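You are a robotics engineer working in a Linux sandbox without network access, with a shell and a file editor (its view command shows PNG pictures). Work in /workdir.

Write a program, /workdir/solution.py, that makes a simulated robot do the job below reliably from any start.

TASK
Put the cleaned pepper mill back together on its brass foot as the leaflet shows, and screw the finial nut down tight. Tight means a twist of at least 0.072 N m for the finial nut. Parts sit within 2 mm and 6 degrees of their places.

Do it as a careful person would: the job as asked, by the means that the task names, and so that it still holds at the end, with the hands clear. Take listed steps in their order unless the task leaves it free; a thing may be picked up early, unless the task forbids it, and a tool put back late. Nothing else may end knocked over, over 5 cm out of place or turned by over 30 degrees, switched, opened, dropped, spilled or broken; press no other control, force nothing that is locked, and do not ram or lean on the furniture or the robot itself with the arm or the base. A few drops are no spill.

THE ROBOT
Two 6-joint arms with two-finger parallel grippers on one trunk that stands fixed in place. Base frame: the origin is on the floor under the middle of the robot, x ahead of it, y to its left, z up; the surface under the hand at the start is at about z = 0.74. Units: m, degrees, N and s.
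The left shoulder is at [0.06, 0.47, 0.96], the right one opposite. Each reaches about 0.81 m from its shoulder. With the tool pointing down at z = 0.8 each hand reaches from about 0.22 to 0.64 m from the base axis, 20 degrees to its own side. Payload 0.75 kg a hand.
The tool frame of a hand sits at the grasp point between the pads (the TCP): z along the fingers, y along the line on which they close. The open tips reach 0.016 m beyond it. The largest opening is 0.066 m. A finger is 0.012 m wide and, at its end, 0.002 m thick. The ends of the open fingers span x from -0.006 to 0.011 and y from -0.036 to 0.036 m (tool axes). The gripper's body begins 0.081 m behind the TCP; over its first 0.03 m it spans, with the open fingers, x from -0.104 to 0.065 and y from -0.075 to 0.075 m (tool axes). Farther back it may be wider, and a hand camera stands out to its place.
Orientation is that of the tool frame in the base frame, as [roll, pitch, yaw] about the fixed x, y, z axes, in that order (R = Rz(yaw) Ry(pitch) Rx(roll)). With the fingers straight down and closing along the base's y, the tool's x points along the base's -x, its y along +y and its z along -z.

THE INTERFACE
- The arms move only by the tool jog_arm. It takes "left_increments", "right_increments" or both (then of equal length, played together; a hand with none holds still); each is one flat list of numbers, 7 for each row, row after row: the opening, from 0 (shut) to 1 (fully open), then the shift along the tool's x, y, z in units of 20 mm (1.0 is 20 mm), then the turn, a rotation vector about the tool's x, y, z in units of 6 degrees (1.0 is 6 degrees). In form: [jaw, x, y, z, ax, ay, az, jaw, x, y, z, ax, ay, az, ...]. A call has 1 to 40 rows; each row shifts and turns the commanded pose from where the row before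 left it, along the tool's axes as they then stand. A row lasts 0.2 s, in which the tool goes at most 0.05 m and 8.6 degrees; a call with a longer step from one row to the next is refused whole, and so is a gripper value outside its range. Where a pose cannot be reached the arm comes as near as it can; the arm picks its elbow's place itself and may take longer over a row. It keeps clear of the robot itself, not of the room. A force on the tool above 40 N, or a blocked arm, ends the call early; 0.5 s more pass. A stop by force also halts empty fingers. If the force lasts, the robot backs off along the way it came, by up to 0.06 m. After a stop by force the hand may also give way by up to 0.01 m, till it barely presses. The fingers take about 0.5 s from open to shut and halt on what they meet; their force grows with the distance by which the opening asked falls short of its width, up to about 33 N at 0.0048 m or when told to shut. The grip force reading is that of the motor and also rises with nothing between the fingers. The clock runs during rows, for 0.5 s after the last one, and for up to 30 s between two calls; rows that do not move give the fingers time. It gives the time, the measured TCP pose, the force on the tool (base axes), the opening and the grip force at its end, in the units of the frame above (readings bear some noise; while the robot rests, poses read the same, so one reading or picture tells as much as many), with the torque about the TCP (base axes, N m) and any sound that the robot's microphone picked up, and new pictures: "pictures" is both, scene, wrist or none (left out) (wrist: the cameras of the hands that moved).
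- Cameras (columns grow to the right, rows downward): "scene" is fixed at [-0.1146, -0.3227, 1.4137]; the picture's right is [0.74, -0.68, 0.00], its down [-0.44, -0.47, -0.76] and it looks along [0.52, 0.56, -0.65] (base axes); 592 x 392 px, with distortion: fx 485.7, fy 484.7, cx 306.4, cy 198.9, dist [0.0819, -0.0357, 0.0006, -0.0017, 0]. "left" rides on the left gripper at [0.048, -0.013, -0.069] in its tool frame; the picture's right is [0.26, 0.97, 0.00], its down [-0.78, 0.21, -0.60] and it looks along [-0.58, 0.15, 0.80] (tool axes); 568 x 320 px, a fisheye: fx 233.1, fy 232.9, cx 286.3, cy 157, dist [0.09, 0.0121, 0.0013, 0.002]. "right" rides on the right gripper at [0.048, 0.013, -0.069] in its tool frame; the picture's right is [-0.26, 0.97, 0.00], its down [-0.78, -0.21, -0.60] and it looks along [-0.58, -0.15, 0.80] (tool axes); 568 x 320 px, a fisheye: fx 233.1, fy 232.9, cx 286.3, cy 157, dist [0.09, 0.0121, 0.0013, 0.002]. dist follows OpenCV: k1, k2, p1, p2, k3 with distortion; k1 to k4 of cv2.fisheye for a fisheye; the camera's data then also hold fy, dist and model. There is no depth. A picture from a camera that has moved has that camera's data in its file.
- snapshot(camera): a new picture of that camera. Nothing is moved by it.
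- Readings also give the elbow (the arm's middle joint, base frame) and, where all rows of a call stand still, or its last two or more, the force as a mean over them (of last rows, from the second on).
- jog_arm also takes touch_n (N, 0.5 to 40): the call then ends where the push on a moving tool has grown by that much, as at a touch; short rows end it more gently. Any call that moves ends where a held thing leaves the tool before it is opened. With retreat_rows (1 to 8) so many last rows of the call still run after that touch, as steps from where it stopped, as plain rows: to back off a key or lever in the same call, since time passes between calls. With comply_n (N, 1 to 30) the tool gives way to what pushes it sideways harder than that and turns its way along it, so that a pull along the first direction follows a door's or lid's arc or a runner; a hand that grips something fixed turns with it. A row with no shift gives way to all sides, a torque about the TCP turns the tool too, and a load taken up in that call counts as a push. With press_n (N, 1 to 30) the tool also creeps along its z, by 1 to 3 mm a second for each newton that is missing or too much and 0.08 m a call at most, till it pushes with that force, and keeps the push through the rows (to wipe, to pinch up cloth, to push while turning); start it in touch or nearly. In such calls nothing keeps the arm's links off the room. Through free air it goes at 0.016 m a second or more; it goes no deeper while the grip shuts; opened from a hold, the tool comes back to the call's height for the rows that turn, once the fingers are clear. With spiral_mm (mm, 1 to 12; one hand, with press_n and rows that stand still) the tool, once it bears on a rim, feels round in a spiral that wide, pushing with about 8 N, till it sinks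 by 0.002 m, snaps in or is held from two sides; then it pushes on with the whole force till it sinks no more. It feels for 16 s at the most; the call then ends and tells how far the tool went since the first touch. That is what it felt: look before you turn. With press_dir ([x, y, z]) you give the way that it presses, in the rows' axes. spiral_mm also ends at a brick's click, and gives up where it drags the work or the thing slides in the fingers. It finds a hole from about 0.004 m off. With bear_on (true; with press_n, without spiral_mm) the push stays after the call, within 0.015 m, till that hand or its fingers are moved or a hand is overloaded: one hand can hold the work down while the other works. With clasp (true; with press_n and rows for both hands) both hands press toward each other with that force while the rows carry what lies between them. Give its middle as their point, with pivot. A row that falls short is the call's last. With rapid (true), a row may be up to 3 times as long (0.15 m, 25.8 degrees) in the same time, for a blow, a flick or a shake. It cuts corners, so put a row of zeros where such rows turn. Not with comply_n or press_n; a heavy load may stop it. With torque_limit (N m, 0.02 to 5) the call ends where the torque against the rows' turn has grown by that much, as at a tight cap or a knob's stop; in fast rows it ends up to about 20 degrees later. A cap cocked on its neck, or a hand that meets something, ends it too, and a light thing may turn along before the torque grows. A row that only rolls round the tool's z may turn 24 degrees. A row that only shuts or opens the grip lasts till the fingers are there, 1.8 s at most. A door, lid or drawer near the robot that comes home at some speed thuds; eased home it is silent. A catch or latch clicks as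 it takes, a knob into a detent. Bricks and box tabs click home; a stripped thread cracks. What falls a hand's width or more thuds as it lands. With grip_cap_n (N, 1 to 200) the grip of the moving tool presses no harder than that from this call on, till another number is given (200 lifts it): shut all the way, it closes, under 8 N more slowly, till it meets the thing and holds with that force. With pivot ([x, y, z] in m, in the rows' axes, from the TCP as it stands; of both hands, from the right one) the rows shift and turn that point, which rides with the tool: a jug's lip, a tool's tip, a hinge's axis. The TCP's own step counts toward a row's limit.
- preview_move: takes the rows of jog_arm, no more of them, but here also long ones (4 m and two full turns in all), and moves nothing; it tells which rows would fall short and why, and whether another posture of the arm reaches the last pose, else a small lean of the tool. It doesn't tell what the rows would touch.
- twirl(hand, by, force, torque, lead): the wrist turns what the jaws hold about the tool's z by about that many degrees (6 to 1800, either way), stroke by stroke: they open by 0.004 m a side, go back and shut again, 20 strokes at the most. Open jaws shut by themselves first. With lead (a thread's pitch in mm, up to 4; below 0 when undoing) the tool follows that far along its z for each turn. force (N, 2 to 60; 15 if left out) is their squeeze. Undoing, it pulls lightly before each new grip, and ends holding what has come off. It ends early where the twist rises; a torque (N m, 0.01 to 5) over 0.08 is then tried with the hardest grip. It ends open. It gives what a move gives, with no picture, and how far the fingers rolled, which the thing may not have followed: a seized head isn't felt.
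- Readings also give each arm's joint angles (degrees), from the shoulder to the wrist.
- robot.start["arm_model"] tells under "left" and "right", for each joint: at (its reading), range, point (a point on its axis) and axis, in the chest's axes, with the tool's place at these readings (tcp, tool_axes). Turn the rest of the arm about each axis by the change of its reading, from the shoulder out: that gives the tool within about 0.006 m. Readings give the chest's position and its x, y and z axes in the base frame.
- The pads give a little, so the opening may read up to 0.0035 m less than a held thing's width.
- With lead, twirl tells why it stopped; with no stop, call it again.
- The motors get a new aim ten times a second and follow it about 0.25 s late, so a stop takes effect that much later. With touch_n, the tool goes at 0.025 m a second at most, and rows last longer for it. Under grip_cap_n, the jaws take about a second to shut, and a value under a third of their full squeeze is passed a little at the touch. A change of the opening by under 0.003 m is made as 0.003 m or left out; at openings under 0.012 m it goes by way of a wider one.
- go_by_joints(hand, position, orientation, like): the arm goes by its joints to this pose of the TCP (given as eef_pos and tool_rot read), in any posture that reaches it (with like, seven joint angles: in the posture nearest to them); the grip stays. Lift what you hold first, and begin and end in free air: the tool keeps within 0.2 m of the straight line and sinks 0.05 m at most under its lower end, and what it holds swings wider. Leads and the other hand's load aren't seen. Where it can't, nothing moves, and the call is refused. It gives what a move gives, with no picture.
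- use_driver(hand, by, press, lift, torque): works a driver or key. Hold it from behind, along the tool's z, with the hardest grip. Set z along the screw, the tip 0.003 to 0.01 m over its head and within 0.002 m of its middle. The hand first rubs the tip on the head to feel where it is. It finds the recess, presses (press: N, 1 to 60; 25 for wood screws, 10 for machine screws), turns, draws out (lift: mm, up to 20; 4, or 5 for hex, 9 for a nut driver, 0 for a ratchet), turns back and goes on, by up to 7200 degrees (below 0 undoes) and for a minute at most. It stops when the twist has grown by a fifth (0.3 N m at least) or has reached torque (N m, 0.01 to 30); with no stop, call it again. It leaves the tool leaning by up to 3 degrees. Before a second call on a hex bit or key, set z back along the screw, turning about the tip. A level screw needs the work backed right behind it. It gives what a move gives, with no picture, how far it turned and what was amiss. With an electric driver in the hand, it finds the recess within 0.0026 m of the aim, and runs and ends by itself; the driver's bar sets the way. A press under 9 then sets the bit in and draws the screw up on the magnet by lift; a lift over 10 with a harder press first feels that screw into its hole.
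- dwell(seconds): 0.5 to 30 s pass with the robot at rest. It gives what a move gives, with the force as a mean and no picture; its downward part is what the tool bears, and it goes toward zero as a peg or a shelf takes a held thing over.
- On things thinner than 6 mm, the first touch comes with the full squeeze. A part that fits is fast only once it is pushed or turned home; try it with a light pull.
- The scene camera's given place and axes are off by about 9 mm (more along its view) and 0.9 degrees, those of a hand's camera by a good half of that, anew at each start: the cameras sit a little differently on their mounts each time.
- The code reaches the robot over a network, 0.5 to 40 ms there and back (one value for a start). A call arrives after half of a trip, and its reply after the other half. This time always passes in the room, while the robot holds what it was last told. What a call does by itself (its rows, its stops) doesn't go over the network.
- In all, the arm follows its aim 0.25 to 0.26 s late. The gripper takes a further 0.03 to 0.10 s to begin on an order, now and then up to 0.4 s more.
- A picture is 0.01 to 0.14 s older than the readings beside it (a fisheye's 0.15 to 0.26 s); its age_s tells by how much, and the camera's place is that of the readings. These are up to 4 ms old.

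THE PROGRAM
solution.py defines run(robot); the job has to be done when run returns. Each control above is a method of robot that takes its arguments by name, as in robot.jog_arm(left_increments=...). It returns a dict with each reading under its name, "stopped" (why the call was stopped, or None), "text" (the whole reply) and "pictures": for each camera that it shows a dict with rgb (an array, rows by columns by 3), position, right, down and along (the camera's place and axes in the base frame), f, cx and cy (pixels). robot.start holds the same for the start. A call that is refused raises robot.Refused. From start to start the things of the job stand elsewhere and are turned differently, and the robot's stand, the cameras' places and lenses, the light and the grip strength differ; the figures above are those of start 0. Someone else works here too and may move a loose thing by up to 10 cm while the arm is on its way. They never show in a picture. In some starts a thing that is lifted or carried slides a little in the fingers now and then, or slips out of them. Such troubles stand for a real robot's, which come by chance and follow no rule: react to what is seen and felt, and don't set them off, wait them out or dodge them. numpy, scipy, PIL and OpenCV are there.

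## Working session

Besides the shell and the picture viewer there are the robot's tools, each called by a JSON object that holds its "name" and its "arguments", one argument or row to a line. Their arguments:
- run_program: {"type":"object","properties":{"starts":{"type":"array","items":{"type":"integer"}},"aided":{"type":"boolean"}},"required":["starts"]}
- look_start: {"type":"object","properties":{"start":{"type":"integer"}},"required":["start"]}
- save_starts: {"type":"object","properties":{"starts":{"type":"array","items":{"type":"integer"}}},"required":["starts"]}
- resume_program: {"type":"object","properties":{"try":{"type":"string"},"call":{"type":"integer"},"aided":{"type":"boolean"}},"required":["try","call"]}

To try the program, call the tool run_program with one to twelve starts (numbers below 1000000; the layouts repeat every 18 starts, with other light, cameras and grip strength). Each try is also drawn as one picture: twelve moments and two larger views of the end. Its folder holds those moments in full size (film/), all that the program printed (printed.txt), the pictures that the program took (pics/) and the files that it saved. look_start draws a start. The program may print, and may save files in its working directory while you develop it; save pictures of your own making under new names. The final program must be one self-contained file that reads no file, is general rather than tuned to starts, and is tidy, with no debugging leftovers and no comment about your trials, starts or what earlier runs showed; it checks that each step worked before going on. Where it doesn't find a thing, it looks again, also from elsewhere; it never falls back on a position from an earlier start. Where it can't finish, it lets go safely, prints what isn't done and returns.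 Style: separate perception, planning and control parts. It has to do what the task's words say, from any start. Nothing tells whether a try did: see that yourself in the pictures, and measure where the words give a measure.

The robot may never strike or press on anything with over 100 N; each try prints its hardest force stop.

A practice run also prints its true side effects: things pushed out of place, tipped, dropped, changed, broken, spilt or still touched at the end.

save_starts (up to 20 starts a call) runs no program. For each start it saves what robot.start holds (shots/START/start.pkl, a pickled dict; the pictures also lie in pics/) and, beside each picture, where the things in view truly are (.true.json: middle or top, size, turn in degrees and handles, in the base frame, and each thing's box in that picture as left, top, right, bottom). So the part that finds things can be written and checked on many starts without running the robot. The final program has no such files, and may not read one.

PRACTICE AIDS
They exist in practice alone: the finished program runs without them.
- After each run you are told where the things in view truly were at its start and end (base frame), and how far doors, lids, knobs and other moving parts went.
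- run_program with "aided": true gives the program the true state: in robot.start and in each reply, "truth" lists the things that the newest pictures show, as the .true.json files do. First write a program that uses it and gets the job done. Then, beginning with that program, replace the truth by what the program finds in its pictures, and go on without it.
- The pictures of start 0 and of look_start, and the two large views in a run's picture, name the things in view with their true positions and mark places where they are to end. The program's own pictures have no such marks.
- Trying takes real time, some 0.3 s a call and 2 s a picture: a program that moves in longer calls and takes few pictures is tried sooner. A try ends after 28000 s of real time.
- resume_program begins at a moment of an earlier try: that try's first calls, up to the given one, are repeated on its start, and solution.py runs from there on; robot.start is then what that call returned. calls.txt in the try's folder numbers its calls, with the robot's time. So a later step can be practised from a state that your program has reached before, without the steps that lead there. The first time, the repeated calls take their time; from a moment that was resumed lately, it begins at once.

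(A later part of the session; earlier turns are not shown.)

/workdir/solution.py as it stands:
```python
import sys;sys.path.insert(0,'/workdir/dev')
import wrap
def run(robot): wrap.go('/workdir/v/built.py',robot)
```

```bash
cd /workdir && python dev/build.py; wc -l solution.py v/built.py; cat dev/build.py; cat src/a_geometry.py src/b_parts.py
```

```text
    3 solution.py
 1900 v/built.py
 1903 total
import glob,re,sys
parts=[re.sub(r'\Afrom \w+ import \*\n','',open(f).read()).strip('\n') for f in sorted(glob.glob('/workdir/src/*.py'))]
open('/workdir/v/built.py','w').write('\n\n\n'.join(parts)+'\n')
if 'final' in sys.argv: open('/workdir/solution.py','w').write(re.sub(r'(?m)^ *print\("# .*\n','',open('/workdir/v/built.py').read()))
else: open('/workdir/solution.py','w').write("import sys;sys.path.insert(0,'/workdir/dev')\nimport wrap\ndef run(robot): wrap.go('/workdir/v/built.py',robot)\n")
import contextlib
import copy
import functools
import itertools
import math
from dataclasses import dataclass, replace

import cv2
import numpy as np
from scipy.spatial.distance import cdist
from scipy.spatial.transform import Rotation

# =====================================================================
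# Geometry and kinematics (metres and radians unless a name says otherwise)
# =====================================================================

MM = 1e-3
DEG = math.pi / 180
UP = np.array([0.0, 0.0, 1.0])
DOWN = np.diag([-1.0, 1.0, -1.0])   # tool axes with the fingers straight down
TABLE = 0.74
HANDS = ("left", "right")

SHOULDER = {"left": np.array([0.06, 0.47, 0.96]), "right": np.array([0.06, -0.47, 0.96])}
UPPER_ARM = np.array([0.0596, 0.0, 0.3])
FOREARM = 0.3
WRIST_TO_TCP = 0.1998
FULL_GAP = 0.066
JOINT_LOW = np.array([-175, -104, 2, -175, -105, -175]) * DEG
JOINT_HIGH = np.array([175, 70, 178, 175, 126, 175]) * DEG


def rot_x(a):
    c, s = math.cos(a), math.sin(a)
    return np.array([[1, 0, 0], [0, c, -s], [0, s, c]])


def rot_y(a):
    c, s = math.cos(a), math.sin(a)
    return np.array([[c, 0, s], [0, 1, 0], [-s, 0, c]])


def rot_z(a):
    c, s = math.cos(a), math.sin(a)
    return np.array([[c, -s, 0], [s, c, 0], [0, 0, 1]])


def rotation(vector):
    return cv2.Rodrigues(np.asarray(vector, float))[0]


def rotation_vector(matrix):
    return Rotation.from_matrix(matrix).as_rotvec()


def wrap(angle, period=2 * math.pi):
    return (angle + period / 2) % period - period / 2


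def norm(vector):
    return float(np.linalg.norm(vector))


def at_height(point, z):
    return np.array([point[0], point[1], z])


def tool_axes(yaw, tilt=0.0):
    """Fingers down and closing level, the camera's side turned away from `yaw`, the fingers swung toward it by `tilt`."""
    return rot_z(yaw) @ rot_y(-tilt) @ DOWN


def yaw_and_tilt(axes):
    yaw = math.atan2(-axes[0, 1], axes[1, 1])
    return yaw, math.atan2(axes[0, 2] * math.cos(yaw) + axes[1, 2] * math.sin(yaw), -axes[2, 2])


class Trouble(Exception):
    """A step did not go as planned."""


def forward(hand, q):
    """Tool pose of the nominal arm at joint angles q."""
    waist = rot_z(-q[0])
    forearm = waist @ rot_y(q[1] + q[2])
    axes = forearm @ rot_z(-q[3]) @ rot_y(q[4]) @ rot_z(-q[5])
    elbow = SHOULDER[hand] + waist @ rot_y(q[1]) @ UPPER_ARM
    return elbow + FOREARM * forearm[:, 2] + WRIST_TO_TCP * axes[:, 2], axes


def inverse(hand, point, axes):
    """Joint angles of the nominal arm (elbow up, wrist bent down); None beyond its reach."""
    w = point - WRIST_TO_TCP * axes[:, 2] - SHOULDER[hand]
    upper, reach = norm(UPPER_ARM), norm(w)
    cosine = (reach ** 2 - upper ** 2 - FOREARM ** 2) / (2 * upper * FOREARM)
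    if abs(cosine) >= 1:
        return None
    bend, crank = math.acos(cosine), math.atan2(UPPER_ARM[0], UPPER_ARM[2])
    lead = math.atan2(FOREARM * math.sin(bend), upper + FOREARM * cosine)
    q0, q1, q2 = -math.atan2(w[1], w[0]), math.atan2(math.hypot(w[0], w[1]), w[2]) - lead - crank, bend + crank
    m = (rot_z(-q0) @ rot_y(q1 + q2)).T @ axes
    return np.array([q0, q1, q2, -math.atan2(m[1, 2], m[0, 2]), math.acos(np.clip(m[2, 2], -1, 1)),
                     -math.atan2(m[2, 1], -m[2, 0])])


class ArmModel:
    """An arm's kinematics with the errors that calibration has found in it."""

    FINGERTIPS = np.array([0.005, 0.0, 0.012])
    # How large the errors may be: joint readings, place and lean of the base, turn and place of the camera.
    SPREAD = np.repeat([2.5 * DEG, 8 * MM, 0.5 * DEG, 0.3 * DEG, 0.4 * MM], [6, 3, 2, 3, 3])

    def __init__(self, hand, mount_at, mount_axes):
        self.hand, self.mount_at, self.mount_axes = hand, mount_at, mount_axes      # the camera's, in tool axes
        self.set_errors(np.zeros(len(self.SPREAD)))

    def set_errors(self, errors):
        self.errors = errors
        self.offsets, self.shift, self.lean = errors[:6], errors[6:9], rotation([*errors[9:11], 0])
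        turn = rotation(errors[11:14])
        self.camera_at = self.FINGERTIPS + turn @ (self.mount_at - self.FINGERTIPS) + errors[14:]
        self.camera_axes = turn @ self.mount_axes

    def tool(self, q):
        point, axes = forward(self.hand, q + self.offsets)
        base = SHOULDER[self.hand]
        return base + self.shift + self.lean @ (point - base), self.lean @ axes

    def forearm(self, q):
        """Points along the forearm."""
        point, axes = self.tool(q)
        direction = (rot_z(-q[0]) @ rot_y(q[1] + q[2]))[:, 2]
        return point - WRIST_TO_TCP * axes[:, 2] - np.outer(np.linspace(0, FOREARM, 11), direction)

    def camera(self, q):
        point, axes = self.tool(q)
        return point + axes @ self.camera_at, axes @ self.camera_axes

    def joints(self, point, axes, margin=1 * DEG):
        """Joint readings that put the tool at a pose; None if it is out of reach."""
        base = SHOULDER[self.hand]
        q = inverse(self.hand, base + self.lean.T @ (point - base - self.shift), self.lean.T @ axes)
        if q is None:
            return None
        q = q - self.offsets
        inside = (q > JOINT_LOW + margin).all() and (q < JOINT_HIGH - margin).all()
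        return q if inside and q[2] > 16 * DEG + 3 * margin and q[4] > 11 * DEG + 3 * margin else None

    def polar(self, point):
        """Bearing and distance of a point from the shoulder, seen from above."""
        x, y, _ = point - SHOULDER[self.hand]
        return math.atan2(y, x), math.hypot(x, y)

    def from_polar(self, bearing, distance, z):
        return at_height(SHOULDER[self.hand][:2] + distance * np.array([math.cos(bearing), math.sin(bearing)]), z)
from a_geometry import *
# =====================================================================
# The parts of the mill
# =====================================================================

class Shape:
    """Solids of revolution on one axis, each given by its outline (radius, height), counterclockwise.

    screens: further solids, which only hide
    """

    CELL = 0.1 * MM

    def __init__(self, outlines, screens=(), materials=()):
        self.outlines, self.materials = outlines, materials
        self.radius, self.height = np.concatenate([*outlines, *screens]).max(0)
        self.slimmest = self.radius         # half its least width from above
        solid = np.zeros((int(self.height / self.CELL) + 8, int(self.radius / self.CELL) + 8), np.uint8)
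        for outline in [*outlines, *screens]:
            cv2.fillPoly(solid, [np.round(outline / self.CELL).astype(np.int32)], 1)
        self.solid = cv2.erode(solid, np.ones((7, 7), np.uint8)) > 0

    def hides(self, points, eye):
        """Which points, in the shape's axes, it hides from an eye."""
        reach = min(math.hypot(self.height, 2 * self.radius), 0.12)
        sight = (eye - points) / np.linalg.norm(eye - points, axis=1, keepdims=True)
        path = points[:, None] + sight[:, None] * np.arange(0.5 * MM, reach, 1.2 * MM)[:, None]
        rows = (path[..., 2] / self.CELL).astype(int)
        columns = (np.hypot(path[..., 0], path[..., 1]) / self.CELL).astype(int)
        inside = (rows >= 0) & (rows < self.solid.shape[0]) & (columns < self.solid.shape[1])
        return (self.solid[rows * inside, columns * inside] & inside).any(1)

    def contours(self, eye, spacing):
        """Points and directions of the rims and outlines that an eye sees."""
        away, heading = math.hypot(eye[0], eye[1]), math.atan2(eye[1], eye[0])
        points, directions = [], []
        for outline in self.outlines:
            sides = np.roll(outline, -1, 0) - outline
            normals = np.c_[sides[:, 1], -sides[:, 0]] / np.linalg.norm(sides, axis=1, keepdims=True)
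            for (r, z), side, normal, before in zip(outline, sides, normals, np.roll(normals, 1, 0)):
                angles = np.linspace(0, 2 * math.pi, int(2 * math.pi * r / spacing), endpoint=False)
                faces = [n[0] * (away * np.cos(angles - heading) - r) + n[1] * (eye[2] - z) > 0 for n in (normal, before)]
                angles = angles[faces[0] | faces[1] if normal @ before < 0.6 else faces[0] ^ faces[1]]
                points.append(np.c_[r * np.cos(angles), r * np.sin(angles), np.full(len(angles), z)])
                directions.append(np.c_[-np.sin(angles), np.cos(angles), np.zeros(len(angles))])
                graze = normal[0] * r - normal[1] * (eye[2] - z)
                if normal[0] > 0 and abs(graze) < normal[0] * away:
                    count = max(1, round(norm(side) * away / norm(eye) / spacing))
                    along = (r, z) + side * ((np.arange(count) + 0.5) / count)[:, None]
                    for angle in heading + math.acos(graze / (normal[0] * away)) * np.array([-1, 1]):
                        spread = np.array([[math.cos(angle), math.sin(angle), 0], [0, 0, 1]])
                        points.append(along @ spread)
                        directions.append(np.tile(side @ spread / norm(side), (count, 1)))
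        points, directions = np.concatenate(points), np.concatenate(directions)
        seen = ~self.hides(points, eye)
        return points[seen], directions[seen]


class Part:
    """A part of the mill, standing upright. The numbers are given in mm and degrees.

    seat: height of its underside over the table in the finished mill
    grip: height of the fingers' ends over its underside when it is held
    width: the gripper's reading then
    waist: the height at which it is best gripped when it has fallen over
    tilts: at which it can lie then
    keyed: its hole is square like the shaft
    two_sided: it is the same both ways up
    """

    def __init__(self, name, material, seat, grip, width, waist, tilts, outline, keyed=False, two_sided=False):
        self.name, self.material, self.tilts, self.keyed, self.two_sided = name, material, tilts, keyed, two_sided
        self.seat, self.grip, self.width, self.waist = seat * MM, np.array([0, 0, grip * MM]), width * MM, waist * MM
        self.outline = np.array(outline, float) * MM
        self.shape = Shape([self.outline], materials={material})
        self.radius, self.height = self.shape.radius, self.shape.height
        self.lowest_grip, self.thinnest = self.grip[2], self.width

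    def span(self, direction):
        return self.width

    def lies(self):
        """All the ways in which the part may rest on the table."""
        headings = range(0, 180 if self.two_sided else 360, 15)
        return [self] + [Fallen(self, tilt * DEG, heading * DEG) for tilt in self.tilts for heading in (headings if tilt < 180 else [0])]


class Fallen:
    """A part that lies on the table, tipped by `tilt` toward `heading`; it serves as its own shape.

    Its place is the point of the table under its middle, and `grip` leads from there to its waist.
    """

    def __init__(self, part, tilt, heading):
        self.part, self.tilt, self.heading, self.shape = part, tilt, heading, self
        self.name, self.materials = part.name, part.shape.materials
        self.upright = FOOT_AND_SHAFT if part is FOOT else part.shape
        self.axes = rot_z(heading) @ rot_y(tilt)
        radii, heights = np.concatenate(self.upright.outlines).T
        levels = heights * math.cos(tilt) + np.outer([-1, 1], radii * math.sin(tilt))
        self.base = at_height(-self.axes[:, 2] * part.height / 2, -levels.min())
        self.grip = self.base + self.axes[:, 2] * part.waist
        self.width = part.width if part is FOOT else 2 * radii[np.abs(heights - part.waist) < 8 * MM].max()
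        self.height, self.radius = np.ptp(levels), math.hypot(part.radius, part.height / 2 * math.sin(tilt))
        self.inverted = tilt > 170 * DEG
        self.slimmest = part.radius if self.inverted else min(part.radius, part.height / 2)
        self.lowest_grip, self.thinnest = max(self.grip[2] - 8 * MM, 2 * MM), min(self.width, 2 * self.slimmest - 6 * MM)

    def span(self, direction):
        """The width that it takes up along a level direction."""
        radii, heights = np.concatenate(self.upright.outlines).T
        along = self.axes[:, 2] @ direction
        return 2 * (np.abs((heights - self.part.height / 2) * along) + radii * math.sqrt(max(0, 1 - along ** 2))).max()

    def contours(self, eye, spacing):
        points, directions = self.upright.contours((eye - self.base) @ self.axes, spacing)
        return self.base + points @ self.axes.T, directions @ self.axes.T


# How each material's logarithmic colour differs from the mat's (red over green, green over blue, light), and its spread.
MATERIALS = {"brass": ((0.14, 0.25, -0.25), (0.07, 0.11, 0.25)), "wood": ((0.2, 0.03, -0.8), (0.07, 0.04, 0.25)),
             "dark": ((0.025, -0.03, -0.53), (0.03, 0.03, 0.17)), "bright": ((0.085, -0.07, -0.03), (0.035, 0.03, 0.23))}

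# In the leaflet's order.
PARTS = [
    Part("mill foot", "brass", 0, 98, 6, 85, [103],
         [(0, 0), (30, 0), (31.3, 7.5), (29, 12), (19, 12), (19, 17), (16.5, 17), (16.5, 12), (0, 12)]),
    Part("cone burr", "dark", 12, 5, 21.2, 5.5, [90, 110, 180], [(3.6, 0), (11, 0), (10.4, 8), (7.5, 17), (3.6, 17)], keyed=True),
    Part("ring burr", "dark", 12, 4.5, 31.1, 6.6, [90], [(12.5, 0), (15.7, 0), (15.7, 13.4), (12.5, 13.4)], two_sided=True),
    Part("spring", "bright", 29, 5, 12.7, 7.6, [90], [(5.4, 0), (6.8, 0), (6.8, 15.3), (5.4, 15.3)], two_sided=True),
    Part("shaft guide", "bright", 45, 2.5, 36.1, 3.9, [90], [(4.6, 0), (18.5, 0), (18.5, 7.7), (4.6, 7.7)], two_sided=True),
    Part("tall barrel", "wood", 12, 35, 50.4, 18, [96, 180],
         [(19.4, 0), (27.7, 0), (28.1, 10.7), (25.9, 21.3), (24.6, 31.7), (25.3, 41.5), (23, 41.7), (23, 47.4), (19.4, 47.4)]),
    Part("brass band", "brass", 54, 3.5, 52.7, 5.6, [90],
         [(23, 0), (26.3, 0), (26.3, 11.3), (23, 11.3)], two_sided=True),
    Part("short barrel", "wood", 60.5, 13, 54, 21, [84, 180],
         [(13.7, 0), (22.6, 0), (22.6, 4.3), (25.1, 4.3), (24.9, 16), (27, 22.5), (26.9, 28.8), (13.7, 28.8)]),
    Part("drive plate", "bright", 90, 5, 16.7, 1, [180],
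         [(3.6, 0), (19.5, 0), (19.5, 2), (8.7, 2), (8.8, 11.3), (3.6, 11.3)], keyed=True),
    Part("mill head", "wood", 91, 4.5, 55.3, 6, [180],
         [(4.5, 12), (10, 12), (10, 1), (21, 1), (21, 0), (26.8, 0), (28.4, 4), (27.1, 18), (22.3, 26.4), (13, 31), (4.5, 31.5)]),
    Part("finial nut", "brass", 123, 7, 21, 12, [86],
         [(0, 8), (2.6, 8), (2.6, 0), (8.6, 0), (8.6, 2.3), (6.5, 4.5), (10.7, 7.3), (10.7, 16), (4.3, 20), (0, 20)]),
]
FOOT, NUT = PARTS[0], PARTS[-1]
SHAFT_SQUARE, SHAFT_TOP = 121 * MM, 134 * MM        # heights at which the square shaft and its threaded tip end
NUT_RESTS, PITCH = 128 * MM, 0.8 * MM               # the nut's height before its thread takes, and its way per turn
TIGHT = 0.072                                       # N m
FOOT_AND_SHAFT = Shape([FOOT.outline, np.array([(0, 12), (3.5, 12), (3.5, 121), (2.5, 122), (2.5, 134), (0, 134)]) * MM])


@functools.cache
def mill_shape(count):
    """The mill with its first `count` parts in place."""
    return Shape([part.outline + [0, part.seat] for part in PARTS[:count]], materials={part.material for part in PARTS[:count]})
```

```bash
cd /workdir && cat src/c_pictures.py src/d_measure.py src/e_calibration.py
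```

```text
from b_parts import *
# =====================================================================
# Perception: pictures and what can be measured in one
# =====================================================================

WORK_AREA = np.array([[0.17, -0.40], [0.70, 0.58]])     # where on the table things are looked for
FINGER_END = 0.016                                      # tool z of the fingers' ends

# A finger in tool axes (mm, y from its pad outward): three edges that a hand's camera sees, and its hull.
FINGER_EDGES = np.array([[(1.4, 0, 15.2), (7.2, 0, 15.2)], [(9.8, 3.2, 12.3), (13.9, 12.0, -8.2)],
                         [(-10.3, 2.7, -11.9), (-1.6, 0.2, 12.2)]]) * MM
FINGER_HULL = np.array([(-0.6, 0, 15.2), (9.1, 0, 15.2), (9.2, 2, 15.2), (15.1, 14.5, -14), (19, 23, -30), (20, 45, -45),
                        (12, 75, -60), (-30, 60, -75), (-30, 7, -62), (-18.3, 4.9, -34), (24, 7, -50)]) * MM


def grid(*spans):
    return np.stack(np.meshgrid(*spans, indexing="ij"), -1).reshape(-1, len(spans))


def circle(count):
    angles = np.linspace(0, 2 * math.pi, count, endpoint=False)
    return np.c_[np.cos(angles), np.sin(angles)]


def cylinder(place, radius, height):
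    rims = [np.c_[radius * circle(int(radius / MM) + 1), np.full(int(radius / MM) + 1, z)]
            for z in np.linspace(0, height, int(height / 0.012) + 2)]
    return np.concatenate(rims + [rims[-1] * [0.5, 0.5, 1]]) + place


def sample(image, pixels):
    """The image's values at pixels of any shape; zero outside it."""
    flat = pixels.reshape(-1, 2).astype(np.float32)
    padded = np.resize(flat, (len(flat) // 512 + 1, 512, 2))
    values = cv2.remap(image, padded, None, cv2.INTER_CUBIC)
    return values.reshape(-1, *image.shape[2:])[:len(flat)].reshape(*pixels.shape[:-1], *image.shape[2:])


def climb(score, start, steps, rounds=4):
    """The nearest peak of a score that rates many parameter vectors at once; the steps halve each round."""
    best, moves = np.array(start, float), grid(*[[0, -1, 1]] * len(start)) * steps
    for _ in range(rounds):
        for _ in range(8):
            values = score(best + moves)
            best = best + moves[values.argmax()]
            if values.argmax() == 0:
                break
        moves = moves / 2
    return best, float(values.max())


@dataclass
class Blob:
    pixel: np.ndarray
    pixels: float           # radius in the picture
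    radius: float
    colour: np.ndarray      # as in MATERIALS


class Picture:
    """A picture of a hand's fisheye camera, with the readings of the arm that carries it."""

    def __init__(self, data, model, q, gap):
        self.rgb, self.model, self.q, self.gap = data["rgb"], model, q, gap
        self.focal, self.middle = np.array([data["f"], data["fy"]]), np.array([data["cx"], data["cy"]])
        self.bend = np.r_[np.asarray(data["dist"])[::-1], 1.0]
        self.edge_maps = {}
        self.settle()

    def settle(self):
        """Take the camera's place from the arm's model as it now stands."""
        self.eye, self.axes = self.model.camera(self.q)
        self.tool = self.model.tool(self.q)

    def project(self, points):
        local = (points - self.eye) @ self.axes
        spread = np.hypot(local[..., 0], local[..., 1]) + 1e-12
        angle = np.arctan2(spread, local[..., 2])
        return local[..., :2] * (angle * np.polyval(self.bend, angle ** 2) / spread)[..., None] * self.focal + self.middle

    def rays(self, pixels):
        """Lines of sight in the camera's axes."""
        flat = (pixels - self.middle) / self.focal
        spread = np.hypot(flat[..., 0], flat[..., 1]) + 1e-12
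        angles = np.linspace(0, 1.6, 800)
        angle = np.interp(spread, angles * np.polyval(self.bend, angles ** 2), angles)
        return np.concatenate([flat * (np.sin(angle) / spread)[..., None], np.cos(angle)[..., None]], -1)

    def on_plane(self, pixels, z):
        rays = self.rays(pixels) @ self.axes.T
        return self.eye + rays * ((z - self.eye[2]) / np.minimum(rays[..., 2], -1e-3))[..., None]

    def pixel_size(self, point):
        return norm(point - self.eye) / self.focal[0]

    def from_tool(self, points):
        return self.tool[0] + points @ self.tool[1].T

    def finger(self, points, side):
        return self.from_tool((points + [0, self.gap / 2, 0]) * [1, side, 1])

    def clear(self):
        """Mask of the pixels that show neither a finger nor the lens's rim."""
        mask = np.zeros(self.rgb.shape[:2], np.uint8)
        cv2.circle(mask, tuple(int(v) for v in self.middle), int(1.2 * self.focal[0]), 1, -1)
        for side in (-1, 1):
            cv2.fillConvexPoly(mask, cv2.convexHull(self.project(self.finger(FINGER_HULL, side)).round().astype(np.int32)), 0)
        return cv2.erode(mask, np.ones((5, 5), np.uint8), borderValue=0)

    def without(self, things):
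        """This picture less the pixels behind some convex things, each given by points round it."""
        rest = copy.copy(self)
        rest.clear = self.clear.copy()
        for points in things:
            if ((points - self.eye) @ self.axes[:, 2] > 0).all():
                cv2.fillConvexPoly(rest.clear, cv2.convexHull(self.project(points).round().astype(np.int32)), 0)
        return rest

    def shows(self, points):
        columns, rows = np.moveaxis(self.project(points).round().astype(int), -1, 0)
        return self.clear[rows.clip(0, self.clear.shape[0] - 1), columns.clip(0, self.clear.shape[1] - 1)] > 0

    def edge_map(self, blur):
        """The colour gradient's outer product (xx, xy, yy) at each pixel."""
        if blur not in self.edge_maps:
            smooth = cv2.GaussianBlur(self.rgb.astype(np.float32), (0, 0), blur)
            dx, dy = (cv2.Scharr(smooth, -1, *order, scale=1 / 32) for order in ((1, 0), (0, 1)))
            self.edge_maps[blur] = np.dstack([(dx * dx).mean(2), (dx * dy).mean(2), (dy * dy).mean(2)])
        return self.edge_maps[blur]

    def normals(self, points, directions):
        along = self.project(points + directions * 1e-4) - self.project(points)
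        return along[..., ::-1] * [1, -1] / (np.linalg.norm(along, axis=-1, keepdims=True) + 1e-12)

    def edge_strength(self, points, normals, blur=0.6):
        """How plainly an edge with the given normal shows at each point: about 0 for none, 1 for a clear one."""
        xx, xy, yy = np.moveaxis(sample(self.edge_map(blur), self.project(points)), -1, 0)
        across = xx * normals[:, 0] ** 2 + 2 * xy * normals[:, 0] * normals[:, 1] + yy * normals[:, 1] ** 2
        across = np.sqrt(np.maximum(2 * across - xx - yy, 0))
        return np.log1p(across / 6) / 1.5

    def tones(self):
        return np.log(cv2.GaussianBlur(self.rgb.astype(np.float32), (0, 0), 1.0) + 10)

    def redness(self):
        return self.tones[..., 0] - self.tones[..., 1]

    def table(self):
        """For each pixel, the point of the table at which it looks."""
        rows, columns = self.rgb.shape[:2]
        return self.on_plane(grid(range(rows), range(columns))[:, ::-1], TABLE).reshape(rows, columns, 3)

    def mat(self):
        """Mask of the bare mat: wide, even areas that are green or, in glare, fade from green to white."""
        near = ((self.table[..., :2] > WORK_AREA[0] - 0.05) & (self.table[..., :2] < WORK_AREA[1] + 0.05)).all(2)
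        near &= self.clear > 0
        over_red, over_blue, light = -self.redness, self.tones @ [0, 1, -1], self.tones[..., 1]
        green = near & (over_red + over_blue > 0.13) & (over_red > -0.03) & (over_blue > 0.03) & (light > 4)
        if green.sum() < 500:
            return green
        green = near & (over_red > np.median(over_red[green]) - 0.08) & (over_blue > 0.03) & (light > 4)
        slope = np.sqrt(self.edge_map(1.2)[..., 0] + self.edge_map(1.2)[..., 2])
        even = (slope < 1.5 + 2.5 * np.median(slope[green])) & (green | near & (light > 5.45) & (over_red > -0.02))
        count, labels = cv2.connectedComponents(even.astype(np.uint8), connectivity=4)
        areas = np.linalg.norm(self.table - self.eye, axis=2) ** 2 / self.focal[0] ** 2
        total, greens = (np.bincount(labels[mask], areas[mask], count) for mask in (even, even & green))
        return ((total > 0.05 ** 2) & (greens > 0.15 * total))[labels] & even

    def blobs(self):
        """The patches that stand out from the bare mat."""
        inside = ((self.table[..., :2] > WORK_AREA[0]) & (self.table[..., :2] < WORK_AREA[1])).all(2)
        depth = cv2.distanceTransform((~self.mat & (self.clear > 0)).astype(np.uint8), cv2.DIST_L2, 5)
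        depth = cv2.GaussianBlur(depth, (0, 0), 1.0)
        peaks = np.argwhere(inside & (depth > 3) & (depth >= cv2.dilate(depth, np.ones((7, 7)))))
        disc = grid(*[np.linspace(-1, 1, 17)] * 2)
        found = []
        for row, column in sorted(peaks, key=lambda peak: -depth[tuple(peak)]):
            pixel, radius = np.array([column, row], float), depth[row, column]
            ring = pixel + (1.35 * radius + 5) * circle(32)
            on_mat = sample(self.mat.astype(np.float32), ring) > 0.5
            if on_mat.mean() > 0.35 and all(norm(pixel - blob.pixel) > blob.pixels for blob in found):
                red, green, blue = (sample(self.tones, pixel + radius * disc[np.hypot(*disc.T) <= 1]).mean(0)
                                    - np.median(sample(self.tones, ring[on_mat]), axis=0))
                size = radius * self.pixel_size(self.on_plane(pixel, TABLE + 0.01))
                found.append(Blob(pixel, radius, size, np.array([red - green, green - blue, green])))
        return found
from c_pictures import *
# =====================================================================
# Perception: finding and measuring parts
# =====================================================================

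@dataclass
class Fit:
    """How well a shape at a place explains a picture."""

    shape: object
    place: np.ndarray       # middle of the shape's underside
    strength: float         # mean strength of its edges
    length: float           # of the edges in view, in pixels
    share: float            # of the edges that are in view
    height: float           # mean height of the edges that were seen, over `place`

    @property
    def good(self):
        return self.strength > 0.55 and self.share > 0.7

    @property
    def absent(self):
        return self.strength < 0.3 and self.share > 0.7


class Outline:
    """The contours of a shape near a place, to be laid over a picture."""

    def __init__(self, picture, shape, place):
        self.picture, self.pixel = picture, picture.pixel_size(place + UP * shape.height / 2)
        self.spacing = max(1.5 * self.pixel, shape.radius / 10)
        points, directions = shape.contours(picture.eye - place, self.spacing)
        pixels, shown = picture.project(points + place), picture.shows(points + place)
        hull = cv2.convexHull(pixels.astype(np.float32))
        normals = picture.normals(points[shown] + place, directions[shown])
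        self.points, self.share = points[shown] + place, shown.mean()
        self.outward = normals * np.sign(((pixels[shown] - pixels.mean(0)) * normals).sum(1))[:, None]
        self.outermost = np.array([cv2.pointPolygonTest(hull, tuple(pixel), True) < 0.8 for pixel in pixels[shown]], bool)

    def edges(self, shifts, blur=0.6, every=1):
        return self.picture.edge_strength(self.points[::every] + shifts[:, None], self.outward[::every], blur)

    def rate(self, shifts, rough=False, by_colour=False):
        """How well the contours fit at each shift; by_colour: it also counts that all parts are redder than the mat."""
        every = 1 + rough * (len(self.points) // 70)
        rating = self.edges(shifts, 1.0 if rough else 0.6, every).mean(1)
        if by_colour and self.outermost.any():
            pixels = self.picture.project(self.points[self.outermost][::every] + shifts[:, None])
            inside, outside = (sample(self.picture.redness, pixels + step * self.outward[self.outermost][::every]) for step in (-1.5, 1.5))
            rating = rating + 0.3 * np.clip((inside - outside) / 0.08, -1, 1).mean(1)
        return rating


def best_shift(outlines, reach, axes=np.eye(2, 3), by_colour=False):
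    """The one shift along the given axes at which some outlines fit best, and their mean rating there."""
    def rate(shifts, rough=False):
        return np.mean([outline.rate(shifts @ axes, rough, by_colour) for outline in outlines], axis=0)

    pixel = outlines[0].pixel
    shifts = grid(*[np.linspace(-reach, reach, 2 * math.ceil(reach / pixel / 1.5) + 1)] * len(axes))
    shift, rating = climb(rate, shifts[rate(shifts, rough=True).argmax()], 0.7 * pixel)
    return shift @ axes, rating


def locate(picture, shape, guess, reach, axes=np.eye(2, 3)):
    """Fit a shape to a picture, shifting it from a guess along the given axes."""
    outline = Outline(picture, shape, guess)
    if len(outline.points) < 12:
        return Fit(shape, guess, 0.0, 0.0, 0.0, 0.0)
    shift, strength = best_shift([outline], reach, axes, by_colour=isinstance(shape, Fallen))
    height = np.average(outline.points[:, 2] - guess[2], weights=outline.edges(shift[None])[0] + 1e-6)
    share = outline.share * picture.shows(outline.points + shift).mean()
    return Fit(shape, guess + shift, strength, len(outline.points) * outline.spacing / outline.pixel, share, height)


def relocate(picture, shape, guess):
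    """Like locate, for a thing that should be near the guess but may have been shifted by about its radius."""
    near, far = (locate(picture, shape, guess, reach) for reach in (6 * MM, 8 * MM + 0.8 * shape.radius))
    return far if far.good and far.strength > 1.15 * near.strength else near


def locate_held(picture, shape, guess):
    """Like locate, for a thing between the fingers, which may have slid down in them."""
    slid = locate(picture, shape, guess, 5 * MM, picture.tool[1].T)
    return slid if (guess - slid.place)[2] > 1.8 * MM else locate(picture, shape, guess, 3 * MM)


def locate_on_shaft(picture, place, part):
    """Fit a part along the shaft of the mill, on which the parts before it sit; the fit's place is that of its underside."""
    *below, outline = mill_shape(PARTS.index(part) + 1).outlines
    place, shape = locate(picture, Shape(below, [outline]), place, 4 * MM).place, Shape([outline], below)
    fits = [locate(picture, shape, place + UP * lift, 4 * MM, UP[None])
            for lift in np.arange(0, SHAFT_TOP + 4 * MM - part.seat, 6 * MM)]
    best = max(fits, key=lambda fit: fit.strength * (1.15 if fit is fits[0] else 1))
    return replace(best, place=best.place + UP * part.seat)


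def identify(picture, blobs, shapes):
    """Match blobs to pairs of a part and a shape by colour, size and edges; gives (score, part, fit), each part and place once."""
    matches = []
    for blob, (part, shape) in itertools.product(blobs, shapes):
        oddness = min(norm((blob.colour - colour) / spread) ** 2 for colour, spread in map(MATERIALS.get, shape.materials))
        oddness += (math.log(blob.radius / np.clip(blob.radius, shape.slimmest + 3 * MM, shape.radius + 3 * MM)) / 0.25) ** 2
        guess = at_height(picture.on_plane(blob.pixel, TABLE + shape.height / 2), TABLE)
        if oddness < 20 and picture.pixel_size(guess) < 1.8 * MM:
            fit = locate(picture, shape, guess, 4 * MM + max(shape.radius, shape.height - shape.radius) / 4)
            if fit.good:
                matches.append(((fit.strength - 0.45) * 10 * (fit.length / 100) ** 0.3 - 0.2 * oddness, part, fit))
    chosen = []
    for score, part, fit in sorted(matches, key=lambda match: -match[0]):
        if score > 0 and all(part is not p and norm(fit.place - f.place) > part.radius + p.radius - 5 * MM for _, p, f in chosen):
            chosen.append((score, part, fit))
    return chosen


def find_lie(pictures, part, guess):
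    """How a part lies near a guess, as several pictures show it: gives a rating, the part or a Fallen, and its place."""
    def rate(body, guess, reach):
        outlines = [outline for outline in (Outline(picture, body.shape, guess) for picture in pictures) if outline.share > 0.3]
        shift, rating = best_shift(outlines, reach, by_colour=True) if outlines else (0, 0)
        return rating + 0.1 * (body is not part and not body.inverted), body, guess + shift

    best = max((rate(body, guess, 6 * MM + part.radius / 3) for body in part.lies()), key=lambda lie: lie[0])
    _, body, place = best
    if body is part or body.inverted:
        return best
    turned = [Fallen(part, body.tilt, body.heading + turn * DEG) for turn in range(-9, 10, 3)]
    return max((rate(body, place, 2 * MM) for body in turned), key=lambda lie: lie[0])


def find_mount(pictures):
    """Shift a hand's camera in its model till the fingers lie where these pictures show them."""
    along = np.concatenate([np.linspace(a, b, count) for (a, b), count in zip(FINGER_EDGES, (6, 10, 12))])
    directions = np.repeat(np.diff(FINGER_EDGES, axis=1)[:, 0], (6, 10, 12), axis=0)
    edges = []
    for picture in pictures:
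        for side in (-1, 1):
            points = picture.finger(along, side)
            outward = -side * picture.normals(points, picture.finger(along + directions, side) - points)
            edges.append((picture, points, outward))

    def contrast(shifts):
        total = 0
        for picture, points, outward in edges:
            green = picture.tones @ np.float32([-1, 2.2, -1])
            pixels = picture.project(points - (shifts @ picture.tool[1].T)[:, None])
            total = total + np.clip(sample(green, pixels - 2 * outward) - sample(green, pixels + 2 * outward), -0.3, 0.4).mean(1)
        return total

    def sharpness(shifts):
        return sum(picture.edge_strength(points - (shifts @ picture.tool[1].T)[:, None], outward).mean(1)
                   for picture, points, outward in edges) / len(edges)

    shifts = grid(np.arange(-12, 13, 1.2), np.arange(-12, 13, 1.2), np.arange(-16, 17, 2.5)) * MM
    shift, _ = climb(contrast, shifts[contrast(shifts).argmax()], np.array([0.6, 0.6, 1.2]) * MM, 2)
    return climb(sharpness, shift, np.array([0.3, 0.3, 0.5]) * MM)
from d_measure import *
# =====================================================================
# Perception: calibration of the arms from what they see
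# =====================================================================

@dataclass(eq=False)
class Mark:
    """A place where a thing stands or stood."""

    place: np.ndarray


@dataclass
class Sighting:
    hand: str
    q: np.ndarray
    ray: np.ndarray         # toward a point of the thing's axis, in the camera's axes
    height: float           # of that point
    mark: Mark
    error: float            # angle


class Calibration:
    """Bundle adjustment: the arms' errors and the marks' places that best explain all sightings."""

    def __init__(self, models):
        self.models, self.sightings = models, []

    def add(self, picture, fit, mark):
        point = fit.place + UP * fit.height
        ray = (point - picture.eye) @ picture.axes
        error = (0.25 + 1.5 / math.sqrt(fit.length) + (1 - fit.share)) / picture.focal[0]
        self.sightings.append(Sighting(picture.model.hand, picture.q, ray / norm(ray), point[2], mark, error))

    def solve(self, rounds=3, tolerance=1.5):
        """Sightings that are off by much more than `tolerance` times their error count for little."""
        marks = list(dict.fromkeys(s.mark for s in self.sightings))
        spread = ArmModel.SPREAD
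        for _ in range(rounds):
            size = 2 * len(spread) + 2 * len(marks)
            prior = np.r_[np.tile(spread, 2), np.full(2 * len(marks), 0.1)] ** -2
            normal = np.diag(prior)
            gradient = prior * np.r_[self.models["left"].errors, self.models["right"].errors, np.zeros(2 * len(marks))]
            for index, hand in enumerate(HANDS):
                sightings = [s for s in self.sightings if s.hand == hand]
                if not sightings:
                    continue
                misses, by_errors, by_place = self.linearise(self.models[hand], sightings)
                slopes = np.zeros((len(sightings), 3, size))
                slopes[..., index * len(spread):(index + 1) * len(spread)] = by_errors
                for slope, sighting, block in zip(slopes, sightings, by_place):
                    first = 2 * len(spread) + 2 * marks.index(sighting.mark)
                    slope[:, first:first + 2] = block
                weighted = (slopes / (1 + (misses ** 2).sum(1) / tolerance ** 2)[:, None, None]).reshape(-1, size)
                normal += weighted.T @ slopes.reshape(-1, size)
                gradient += weighted.T @ misses.ravel()
            step = -np.linalg.solve(normal, gradient)
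            for hand, change in zip(HANDS, step[:2 * len(spread)].reshape(2, -1)):
                self.models[hand].set_errors(self.models[hand].errors + change)
            for mark, change in zip(marks, step[2 * len(spread):].reshape(-1, 2)):
                mark.place = mark.place + [*change, 0]

    @staticmethod
    def linearise(model, sightings):
        """Misses in units of each sighting's error, and their slopes by the arm's errors and by the mark's place."""
        postures, posture_of = np.unique([s.q for s in sightings], axis=0, return_inverse=True)
        points = np.array([at_height(s.mark.place, s.height) for s in sightings])
        rays, errors = np.array([s.ray for s in sightings]), np.array([[s.error] for s in sightings])
        known = model.errors

        def misses(change=0.0, shift=0.0):
            model.set_errors(known + change)
            eyes, axes = (np.array(values)[posture_of.ravel()] for values in zip(*map(model.camera, postures)))
            local = np.einsum("ni,nij->nj", points + shift - eyes, axes)
            return (local / np.linalg.norm(local, axis=1, keepdims=True) - rays) / errors

        by_errors = np.stack([misses(change=1e-6 * unit) for unit in np.eye(len(known))], -1)
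        by_place = np.stack([misses(shift=1e-6 * unit) for unit in np.eye(2, 3)], -1)
        present = misses()
        return present, (by_errors - present[..., None]) / 1e-6, (by_place - present[..., None]) / 1e-6
```

```bash
cd /workdir && cat src/f_scene.py src/h_arm.py
```

```text
from e_calibration import *
# =====================================================================
# Perception: the scene
# =====================================================================

class Scene:
    """What is known of the table: the mat, the leaflet, the loose parts and the mill as far as it is built."""

    CELL = 5 * MM
    LEAFLET_WIDTH, LEAFLET_HEIGHT, LEAFLET_LEAN = 0.42, 0.265, 0.4

    def __init__(self, models):
        self.calibration = Calibration(models)
        self.marks = {}             # of the parts that stand on the mat; the foot's is the mill's
        self.built = 1              # how many parts sit in their places
        self.held = None
        self.fallen = {}            # how the parts lie that aren't upright
        self.unsure = set()         # parts that may have fallen and haven't been looked at closely since

    def body(self, part):
        return self.fallen.get(part, part)

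    def shape(self, part):
        return mill_shape(self.built) if self.body(part) is FOOT else self.body(part).shape

    def shapes(self, part):
        """The shapes in which a part may turn up."""
        return [body.shape for body in part.lies()] if part in self.unsure else [self.shape(part)]

    def place(self, part):
        return self.marks[part].place

    def stands(self, part):
        """Whether a part is known to be upright."""
        return part not in self.unsure and part not in self.fallen

    def solids(self, part, place, margin=0.0, built=None):
        """Points round the convex pieces of a part at a place; the foot bears the mill, which may be thought further built."""
        body = self.body(part)
        if body is not FOOT:
            return [cylinder(place, body.radius + margin, body.height + margin)]
        pieces = [(4 * MM, SHAFT_TOP)] + [(piece.radius, piece.seat + piece.height) for piece in PARTS[:built or self.built]]
        return [cylinder(place, radius + margin, height + margin) for radius, height in pieces]

    @property
    def loose(self):
        return [part for part in [FOOT] + PARTS[self.built:] if part is not self.held]

    def first_sight(self, pictures):
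        """Name the parts and calibrate the arms from pictures of the whole table."""
        shapes = [(part, part.shape) for part in PARTS]
        finds = [(picture, *match) for picture in pictures for match in identify(picture, picture.blobs(), shapes)]
        while finds:
            groups = [[other for other in finds if other[2] is part and norm(other[3].place - fit.place) < 0.04]
                      for _, _, part, fit in finds]
            group = max(groups, key=lambda group: sum(find[1] for find in group))
            part, mark = group[0][2], Mark(np.median([find[3].place for find in group], axis=0))
            self.marks[part] = mark
            for picture, _, _, fit in group:
                self.calibration.add(picture, fit, mark)
            finds = [find for find in finds if find[2] is not part and norm(find[3].place - mark.place) > part.radius]
        for tolerance in (12, 4, 2):
            self.calibration.solve(3, tolerance)
        for reach in (6 * MM, 3 * MM):
            self.calibration.sightings.clear()
            for picture in pictures:
                picture.settle()
                self.measure(picture, reach)
            self.calibration.solve()
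        self.map_table(pictures)

    def measure(self, picture, reach):
        """Fit the parts that should be in a picture; the good fits serve the calibration."""
        fits = {part: locate(picture, self.shape(part), mark.place, reach) for part, mark in self.marks.items()
                if picture.pixel_size(mark.place) < 2 * MM}
        for part, fit in fits.items():
            self.learn(picture, part, fit)
        return fits

    def learn(self, picture, part, fit):
        if fit.good and self.stands(part):
            self.calibration.add(picture, fit, self.marks[part])

    def observe(self, picture):
        """Take in a picture: refine the calibration and follow parts that have been moved or were missing."""
        fits = self.measure(picture, 4 * MM)
        standing = {part: mark.place for part, mark in self.marks.items() if not (part in fits and fits[part].absent)}
        seen = {part: fit.place for part, fit in fits.items() if fit.good and part not in self.unsure}
        rest = picture.without(solid for part, place in (standing | seen).items() if part not in self.unsure
                               for solid in self.solids(part, place, 1.5 * MM if part in seen else 4 * MM, self.built + 1))
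        shapes = [(part, shape) for part in self.loose if part not in seen for shape in self.shapes(part)]
        for score, part, fit in identify(rest, rest.blobs(), shapes):
            doubtful = part in standing and (part not in self.unsure or norm(fit.place - standing[part]) > 0.04)
            if fit.share > 0.8 and self.margin(fit.place) > 6 * MM and score > (4 if doubtful else 0.5):
                self.renew(part, fit.place, fit.shape)
                self.learn(picture, part, fit)
        self.calibration.solve(1)
        picture.settle()

    def verify(self, picture, part):
        """Fit a part that should be close by, and follow it if it has been shifted."""
        fit = relocate(picture, self.shape(part), self.place(part))
        if fit.absent:
            del self.marks[part]
        elif fit.good and norm(fit.place - self.place(part)) > 4 * MM:
            self.renew(part, fit.place, fit.shape)
            self.learn(picture, part, fit)
        return fit

    def judge(self, pictures, part):
        """Settle how a part lies from pictures of it."""
        for picture in pictures:
            picture.settle()
        rating, body, place = find_lie(pictures, part, self.place(part))
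        if rating < 0.5:
            self.lose(part)
            raise Trouble("the %s is not where it seemed to be" % part.name)
        self.renew(part, place, body)
        self.unsure.discard(part)

    def renew(self, part, place=None, shape=None):
        """A part has been touched or moved, so older sightings no longer tell where it is."""
        self.marks[part] = Mark(at_height(self.place(part) if place is None else place, TABLE))
        self.fallen.pop(part, None)
        if isinstance(shape, Fallen):
            self.fallen[part] = shape

    def lose(self, part):
        """A part is nowhere that is known, and may lie any way."""
        self.marks.pop(part, None)
        self.fallen.pop(part, None)
        self.doubt(part)

    def doubt(self, part):
        if part is not FOOT or self.built == 1 and self.held in (None, FOOT):
            self.unsure.add(part)

    def map_table(self, pictures):
        """Find the mat's extent and the leaflet, which hides an oblong of it."""
        self.xs, self.ys = (np.arange(low - 0.05, high + 0.05, self.CELL) for low, high in WORK_AREA.T)
        cells = grid(self.xs, self.ys, [TABLE])
        views, hits = np.zeros((2, len(cells)))
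        for picture in pictures:
            picture.settle()
            shown = picture.shows(cells)
            views, hits = views + shown, hits + shown * sample(picture.mat.astype(np.float32), picture.project(cells))
        mat = (hits > 0.2 * views + 0.3).reshape(len(self.xs), -1).astype(np.float32)
        half = round(self.LEAFLET_WIDTH / 2 / self.CELL)
        pattern = np.ones((21, 2 * half + 11), np.float32)
        pattern[10:, 5:-5] = -1
        row, column = np.unravel_index(cv2.filter2D(mat - 0.4, -1, pattern).argmax(), mat.shape)
        self.leaflet = np.array([self.xs[row], self.ys[column]])        # middle of its front edge
        whole = cv2.morphologyEx(mat.astype(np.uint8), cv2.MORPH_CLOSE, np.ones((19, 19), np.uint8), borderValue=0)
        self.margins = cv2.distanceTransform(whole, cv2.DIST_L2, 5) * self.CELL

    def margin(self, point):
        """How far a point lies inside the mat."""
        return self.margins[np.abs(self.xs - point[0]).argmin(), np.abs(self.ys - point[1]).argmin()]
from g_planning import *
# =====================================================================
# Control: one arm
# =====================================================================

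ROLL = np.eye(6)[5]


class Arm:
    """Moves one arm in the calibrated frame, leading its soft joints by their sag and friction."""

    STIFFNESS = 220.0       # of shoulder and elbow, N m per radian

    def __init__(self, robot, hand):
        self.robot, self.hand = robot, hand
        self.read(robot.start)
        camera, (point, axes) = robot.start["pictures"][hand], forward(hand, self.q)
        self.model = ArmModel(hand, axes.T @ (camera["position"] - point),
                              axes.T @ np.column_stack([camera[name] for name in ("right", "down", "along")]))
        self.jaw = 1.0
        self.aim = self.q + self.lag(self.q)[0]
        self.ways = np.zeros(6)     # the direction in which each joint last moved

    # ----- readings

    def call(self, control, **arguments):
        try:
            return getattr(self.robot, control)(**arguments)
        except self.robot.Refused as refusal:
            raise Trouble("the robot has refused a call: %s" % refusal) from None

    def read(self, reply):
        self.reply = reply
        axes = Rotation.from_euler("xyz", reply[self.hand + "_tool_rot"], degrees=True).as_matrix()
        q = inverse(self.hand, np.array(reply[self.hand + "_eef_pos"]), axes)
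        self.q = self.q if q is None else q
        self.gap = reply[self.hand + "_finger_gap"]

    @property
    def pose(self):
        return self.model.tool(self.q)

    def place_of(self, spot, q=None):
        point, axes = self.model.tool(self.q if q is None else q)
        return point + axes @ spot

    def picture(self):
        return Picture(self.call("snapshot", camera=self.hand)["pictures"][self.hand], self.model, self.q, self.gap)

    # ----- commands

    @staticmethod
    def lag(q):
        """By how much the command leads a resting joint: the middle and half the width of its dead band."""
        forearm = FOREARM * math.sin(q[1] + q[2]) + 0.08 * math.sin(q[1] + q[2] + q[4])
        levers = np.array([0, 1.3 * (rot_y(q[1]) @ UPPER_ARM)[0] + forearm, forearm, 0, 0, 0])
        return -2.1 * DEG * levers, (np.array([0.26, 0.05, 0.13, 0.15, 0.15, 0.3]) + 1.35 * np.abs(levers)) * DEG

    def sync(self):
        """In free air, set the robot's command to the aim kept here, from which it slowly drifts."""
        point, axes = forward(self.hand, self.aim)
        angles = Rotation.from_matrix(axes).as_euler("xyz", degrees=True)
        self.read(self.call("go_by_joints", hand=self.hand, position=point.tolist(), orientation=angles.tolist(),
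                            like=[float(angle) for angle in self.reply[self.hand + "_joint angles"]]))

    def rows(self, start, end):
        """Rows of jog_arm that take the command from one set of joint angles to another."""
        (point, axes), (next_point, next_axes) = forward(self.hand, start), forward(self.hand, end)
        shift, turn = axes.T @ (next_point - point) / 0.02, rotation_vector(axes.T @ next_axes) / (6 * DEG)
        if norm(shift) > 2.4 or norm(turn) > (3.9 if np.array_equal(start[:5], end[:5]) else 1.4):
            return self.rows(start, (start + end) / 2) + self.rows((start + end) / 2, end)
        return [[self.jaw, *shift, *turn]]

    def send(self, aims, rest=1, **options):
        """Run the command through these joint angles and rest for some rows; raises Trouble at a stop."""
        aims = [self.aim, *aims]
        rows = [row for pair in itertools.pairwise(aims) for row in self.rows(*pair)] + [[self.jaw] + [0] * 6] * rest
        self.aim = aims[-1]
        for first in range(0, len(rows), 40):
            flat = [float(value) for row in rows[first:first + 40] for value in row]
            self.read(self.call("jog_arm", **{self.hand + "_increments": flat}, pictures="none", **options))
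            if self.reply["stopped"] or "out of reach" in self.reply["text"]:
                self.aim, self.ways = self.q + self.lag(self.q)[0], np.zeros(6)
                raise Trouble("the %s arm stopped: %s" % (self.hand, self.reply["stopped"] or "out of reach"))

    def follow(self, path, rest=1, steady=False):
        """Move the joints along a path; those that it leaves where they are keep their command.

        steady: a joint that goes on as it last went keeps the lead that it has now, which is finer in free air
        """
        sag, friction = self.lag(self.q)
        surplus = steady * np.clip(self.aim - self.q - sag - self.ways * friction, -0.5 * DEG, 0.5 * DEG)
        aims, aim, last = [], self.aim, self.q
        for q in path:
            sag, friction = self.lag(q)
            moves = np.abs(q - last) > 0.05 * DEG
            ways = np.where(moves, np.sign(q - last), self.ways)
            surplus, self.ways = surplus * (ways == self.ways), ways
            aim, last = np.where(moves, q + sag + ways * friction + surplus, aim), np.where(moves, q, last)
            aims.append(aim)
        self.send(aims, rest)

    def relax(self):
        """Stop pushing."""
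        self.ways = np.zeros(6)
        self.send([self.q + self.lag(self.q)[0]])

    def push(self, force):
        """Press straight down on what the tool rests on."""
        sag, friction = self.lag(self.q)
        tool = forward(self.hand, self.q)[0]
        elbow = (rot_y(self.q[1]) @ UPPER_ARM)[0]
        reach = self.model.polar(tool)[1]
        lead = sag + np.array([0, 1, 1, 0, 0, 0]) * friction + np.array([0, reach, reach - elbow, 0, 0, 0]) * force / self.STIFFNESS
        self.send(np.linspace(self.aim, self.q + lead, 5)[1:])

    def roll(self, angle, step=14 * DEG, **options):
        """Roll the wrist to this angle while the arm keeps its push; tells whether a torque limit has stopped it."""
        turn = angle - self.aim[5]
        self.ways[5] = np.sign(turn)
        try:
            self.send(np.linspace(self.aim, self.aim + turn * ROLL, math.ceil(abs(turn) / step) + 1)[1:], **options)
        except Trouble:
            if "torque" not in str(self.reply["stopped"]):
                raise
            return True
        return False

    def grip(self, force):
        self.jaw = 0.0
        self.send([], rest=4, grip_cap_n=force)

    def open(self, gap):
        self.jaw = min(1.0, gap / FULL_GAP)
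        self.send([], rest=2)

    # ----- moves

    def joint_path(self, poses, step):
        """Joint angles along straight lines through the poses, in even steps."""
        poses = [self.pose, *poses]
        turns = [rotation_vector(a.T @ b) for (_, a), (_, b) in itertools.pairwise(poses)]
        lengths = [max(norm(b[0] - a[0]) / step, norm(turn) / (6.5 * DEG), 1e-9) for a, b, turn in zip(poses, poses[1:], turns)]
        ends = np.cumsum(lengths)
        path = []
        for reached in np.linspace(0, ends[-1], math.ceil(ends[-1]) + 1)[1:]:
            leg = min(np.searchsorted(ends, reached), len(ends) - 1)
            share = 1 - (ends[leg] - reached) / lengths[leg]
            (point, axes), (next_point, _) = poses[leg:leg + 2]
            path.append(self.model.joints(point + (next_point - point) * share, axes @ rotation(turns[leg] * share), -DEG))
        if any(q is None for q in path):
            raise Trouble("a move leaves the %s arm's reach" % self.hand)
        return path

    def move(self, poses, step=0.03, rest=1):
        self.follow(self.joint_path(poses, step), rest)

    def line(self, point, axes=None, step=0.015, rest=1):
        self.move([(point, self.pose[1] if axes is None else axes)], step, rest)

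    def steered(self, q, target, spot):
        """Joint angles like q whose wrist brings a spot of the tool over the target and keeps the tool's heading."""
        place, axes = self.place_of(spot, q), self.model.tool(q)[1]
        slopes = []
        for nudge in 1e-4 * np.eye(6)[3:]:
            point, turned = self.model.tool(q + nudge)
            slopes.append([*(point + turned @ spot - place)[:2], rotation_vector(turned @ axes.T)[2]])
        return q + np.r_[0, 0, 0, np.linalg.solve(np.transpose(slopes) / 1e-4, [*(target - place)[:2], 0])]

    def trim(self, target, spot, tolerance, tries=4):
        """Bring a spot of the tool over the target by the wrist, whose steps are the finest."""
        for _ in range(tries):
            if norm((target - self.place_of(spot))[:2]) < tolerance:
                break
            self.follow([self.steered(self.q, target, spot)], steady=True)

    def sink(self, target, spot, steady=False):
        """Move a spot of the tool down to the target, steering by the wrist; gives the height that it lacks."""
        point, axes = self.pose
        path = self.joint_path([(point + UP * (target - self.place_of(spot))[2], axes)], 4 * MM)
        self.follow([self.steered(q, target, spot) for q in path], steady=steady)
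        return (self.place_of(spot) - target)[2]

    def wiggle(self, target, spot, radius, twists):
        """Shake a spot of the tool round the target and roll through the twists, while the arm keeps its push."""
        shakes = [radius * np.array([math.cos(2.4 * i), math.sin(2.4 * i), 0]) for i in range(len(twists) - 1)] + [0]
        self.follow([self.steered(self.q + ROLL * twist, target + shake, spot) for twist, shake in zip(twists, shakes)])
```

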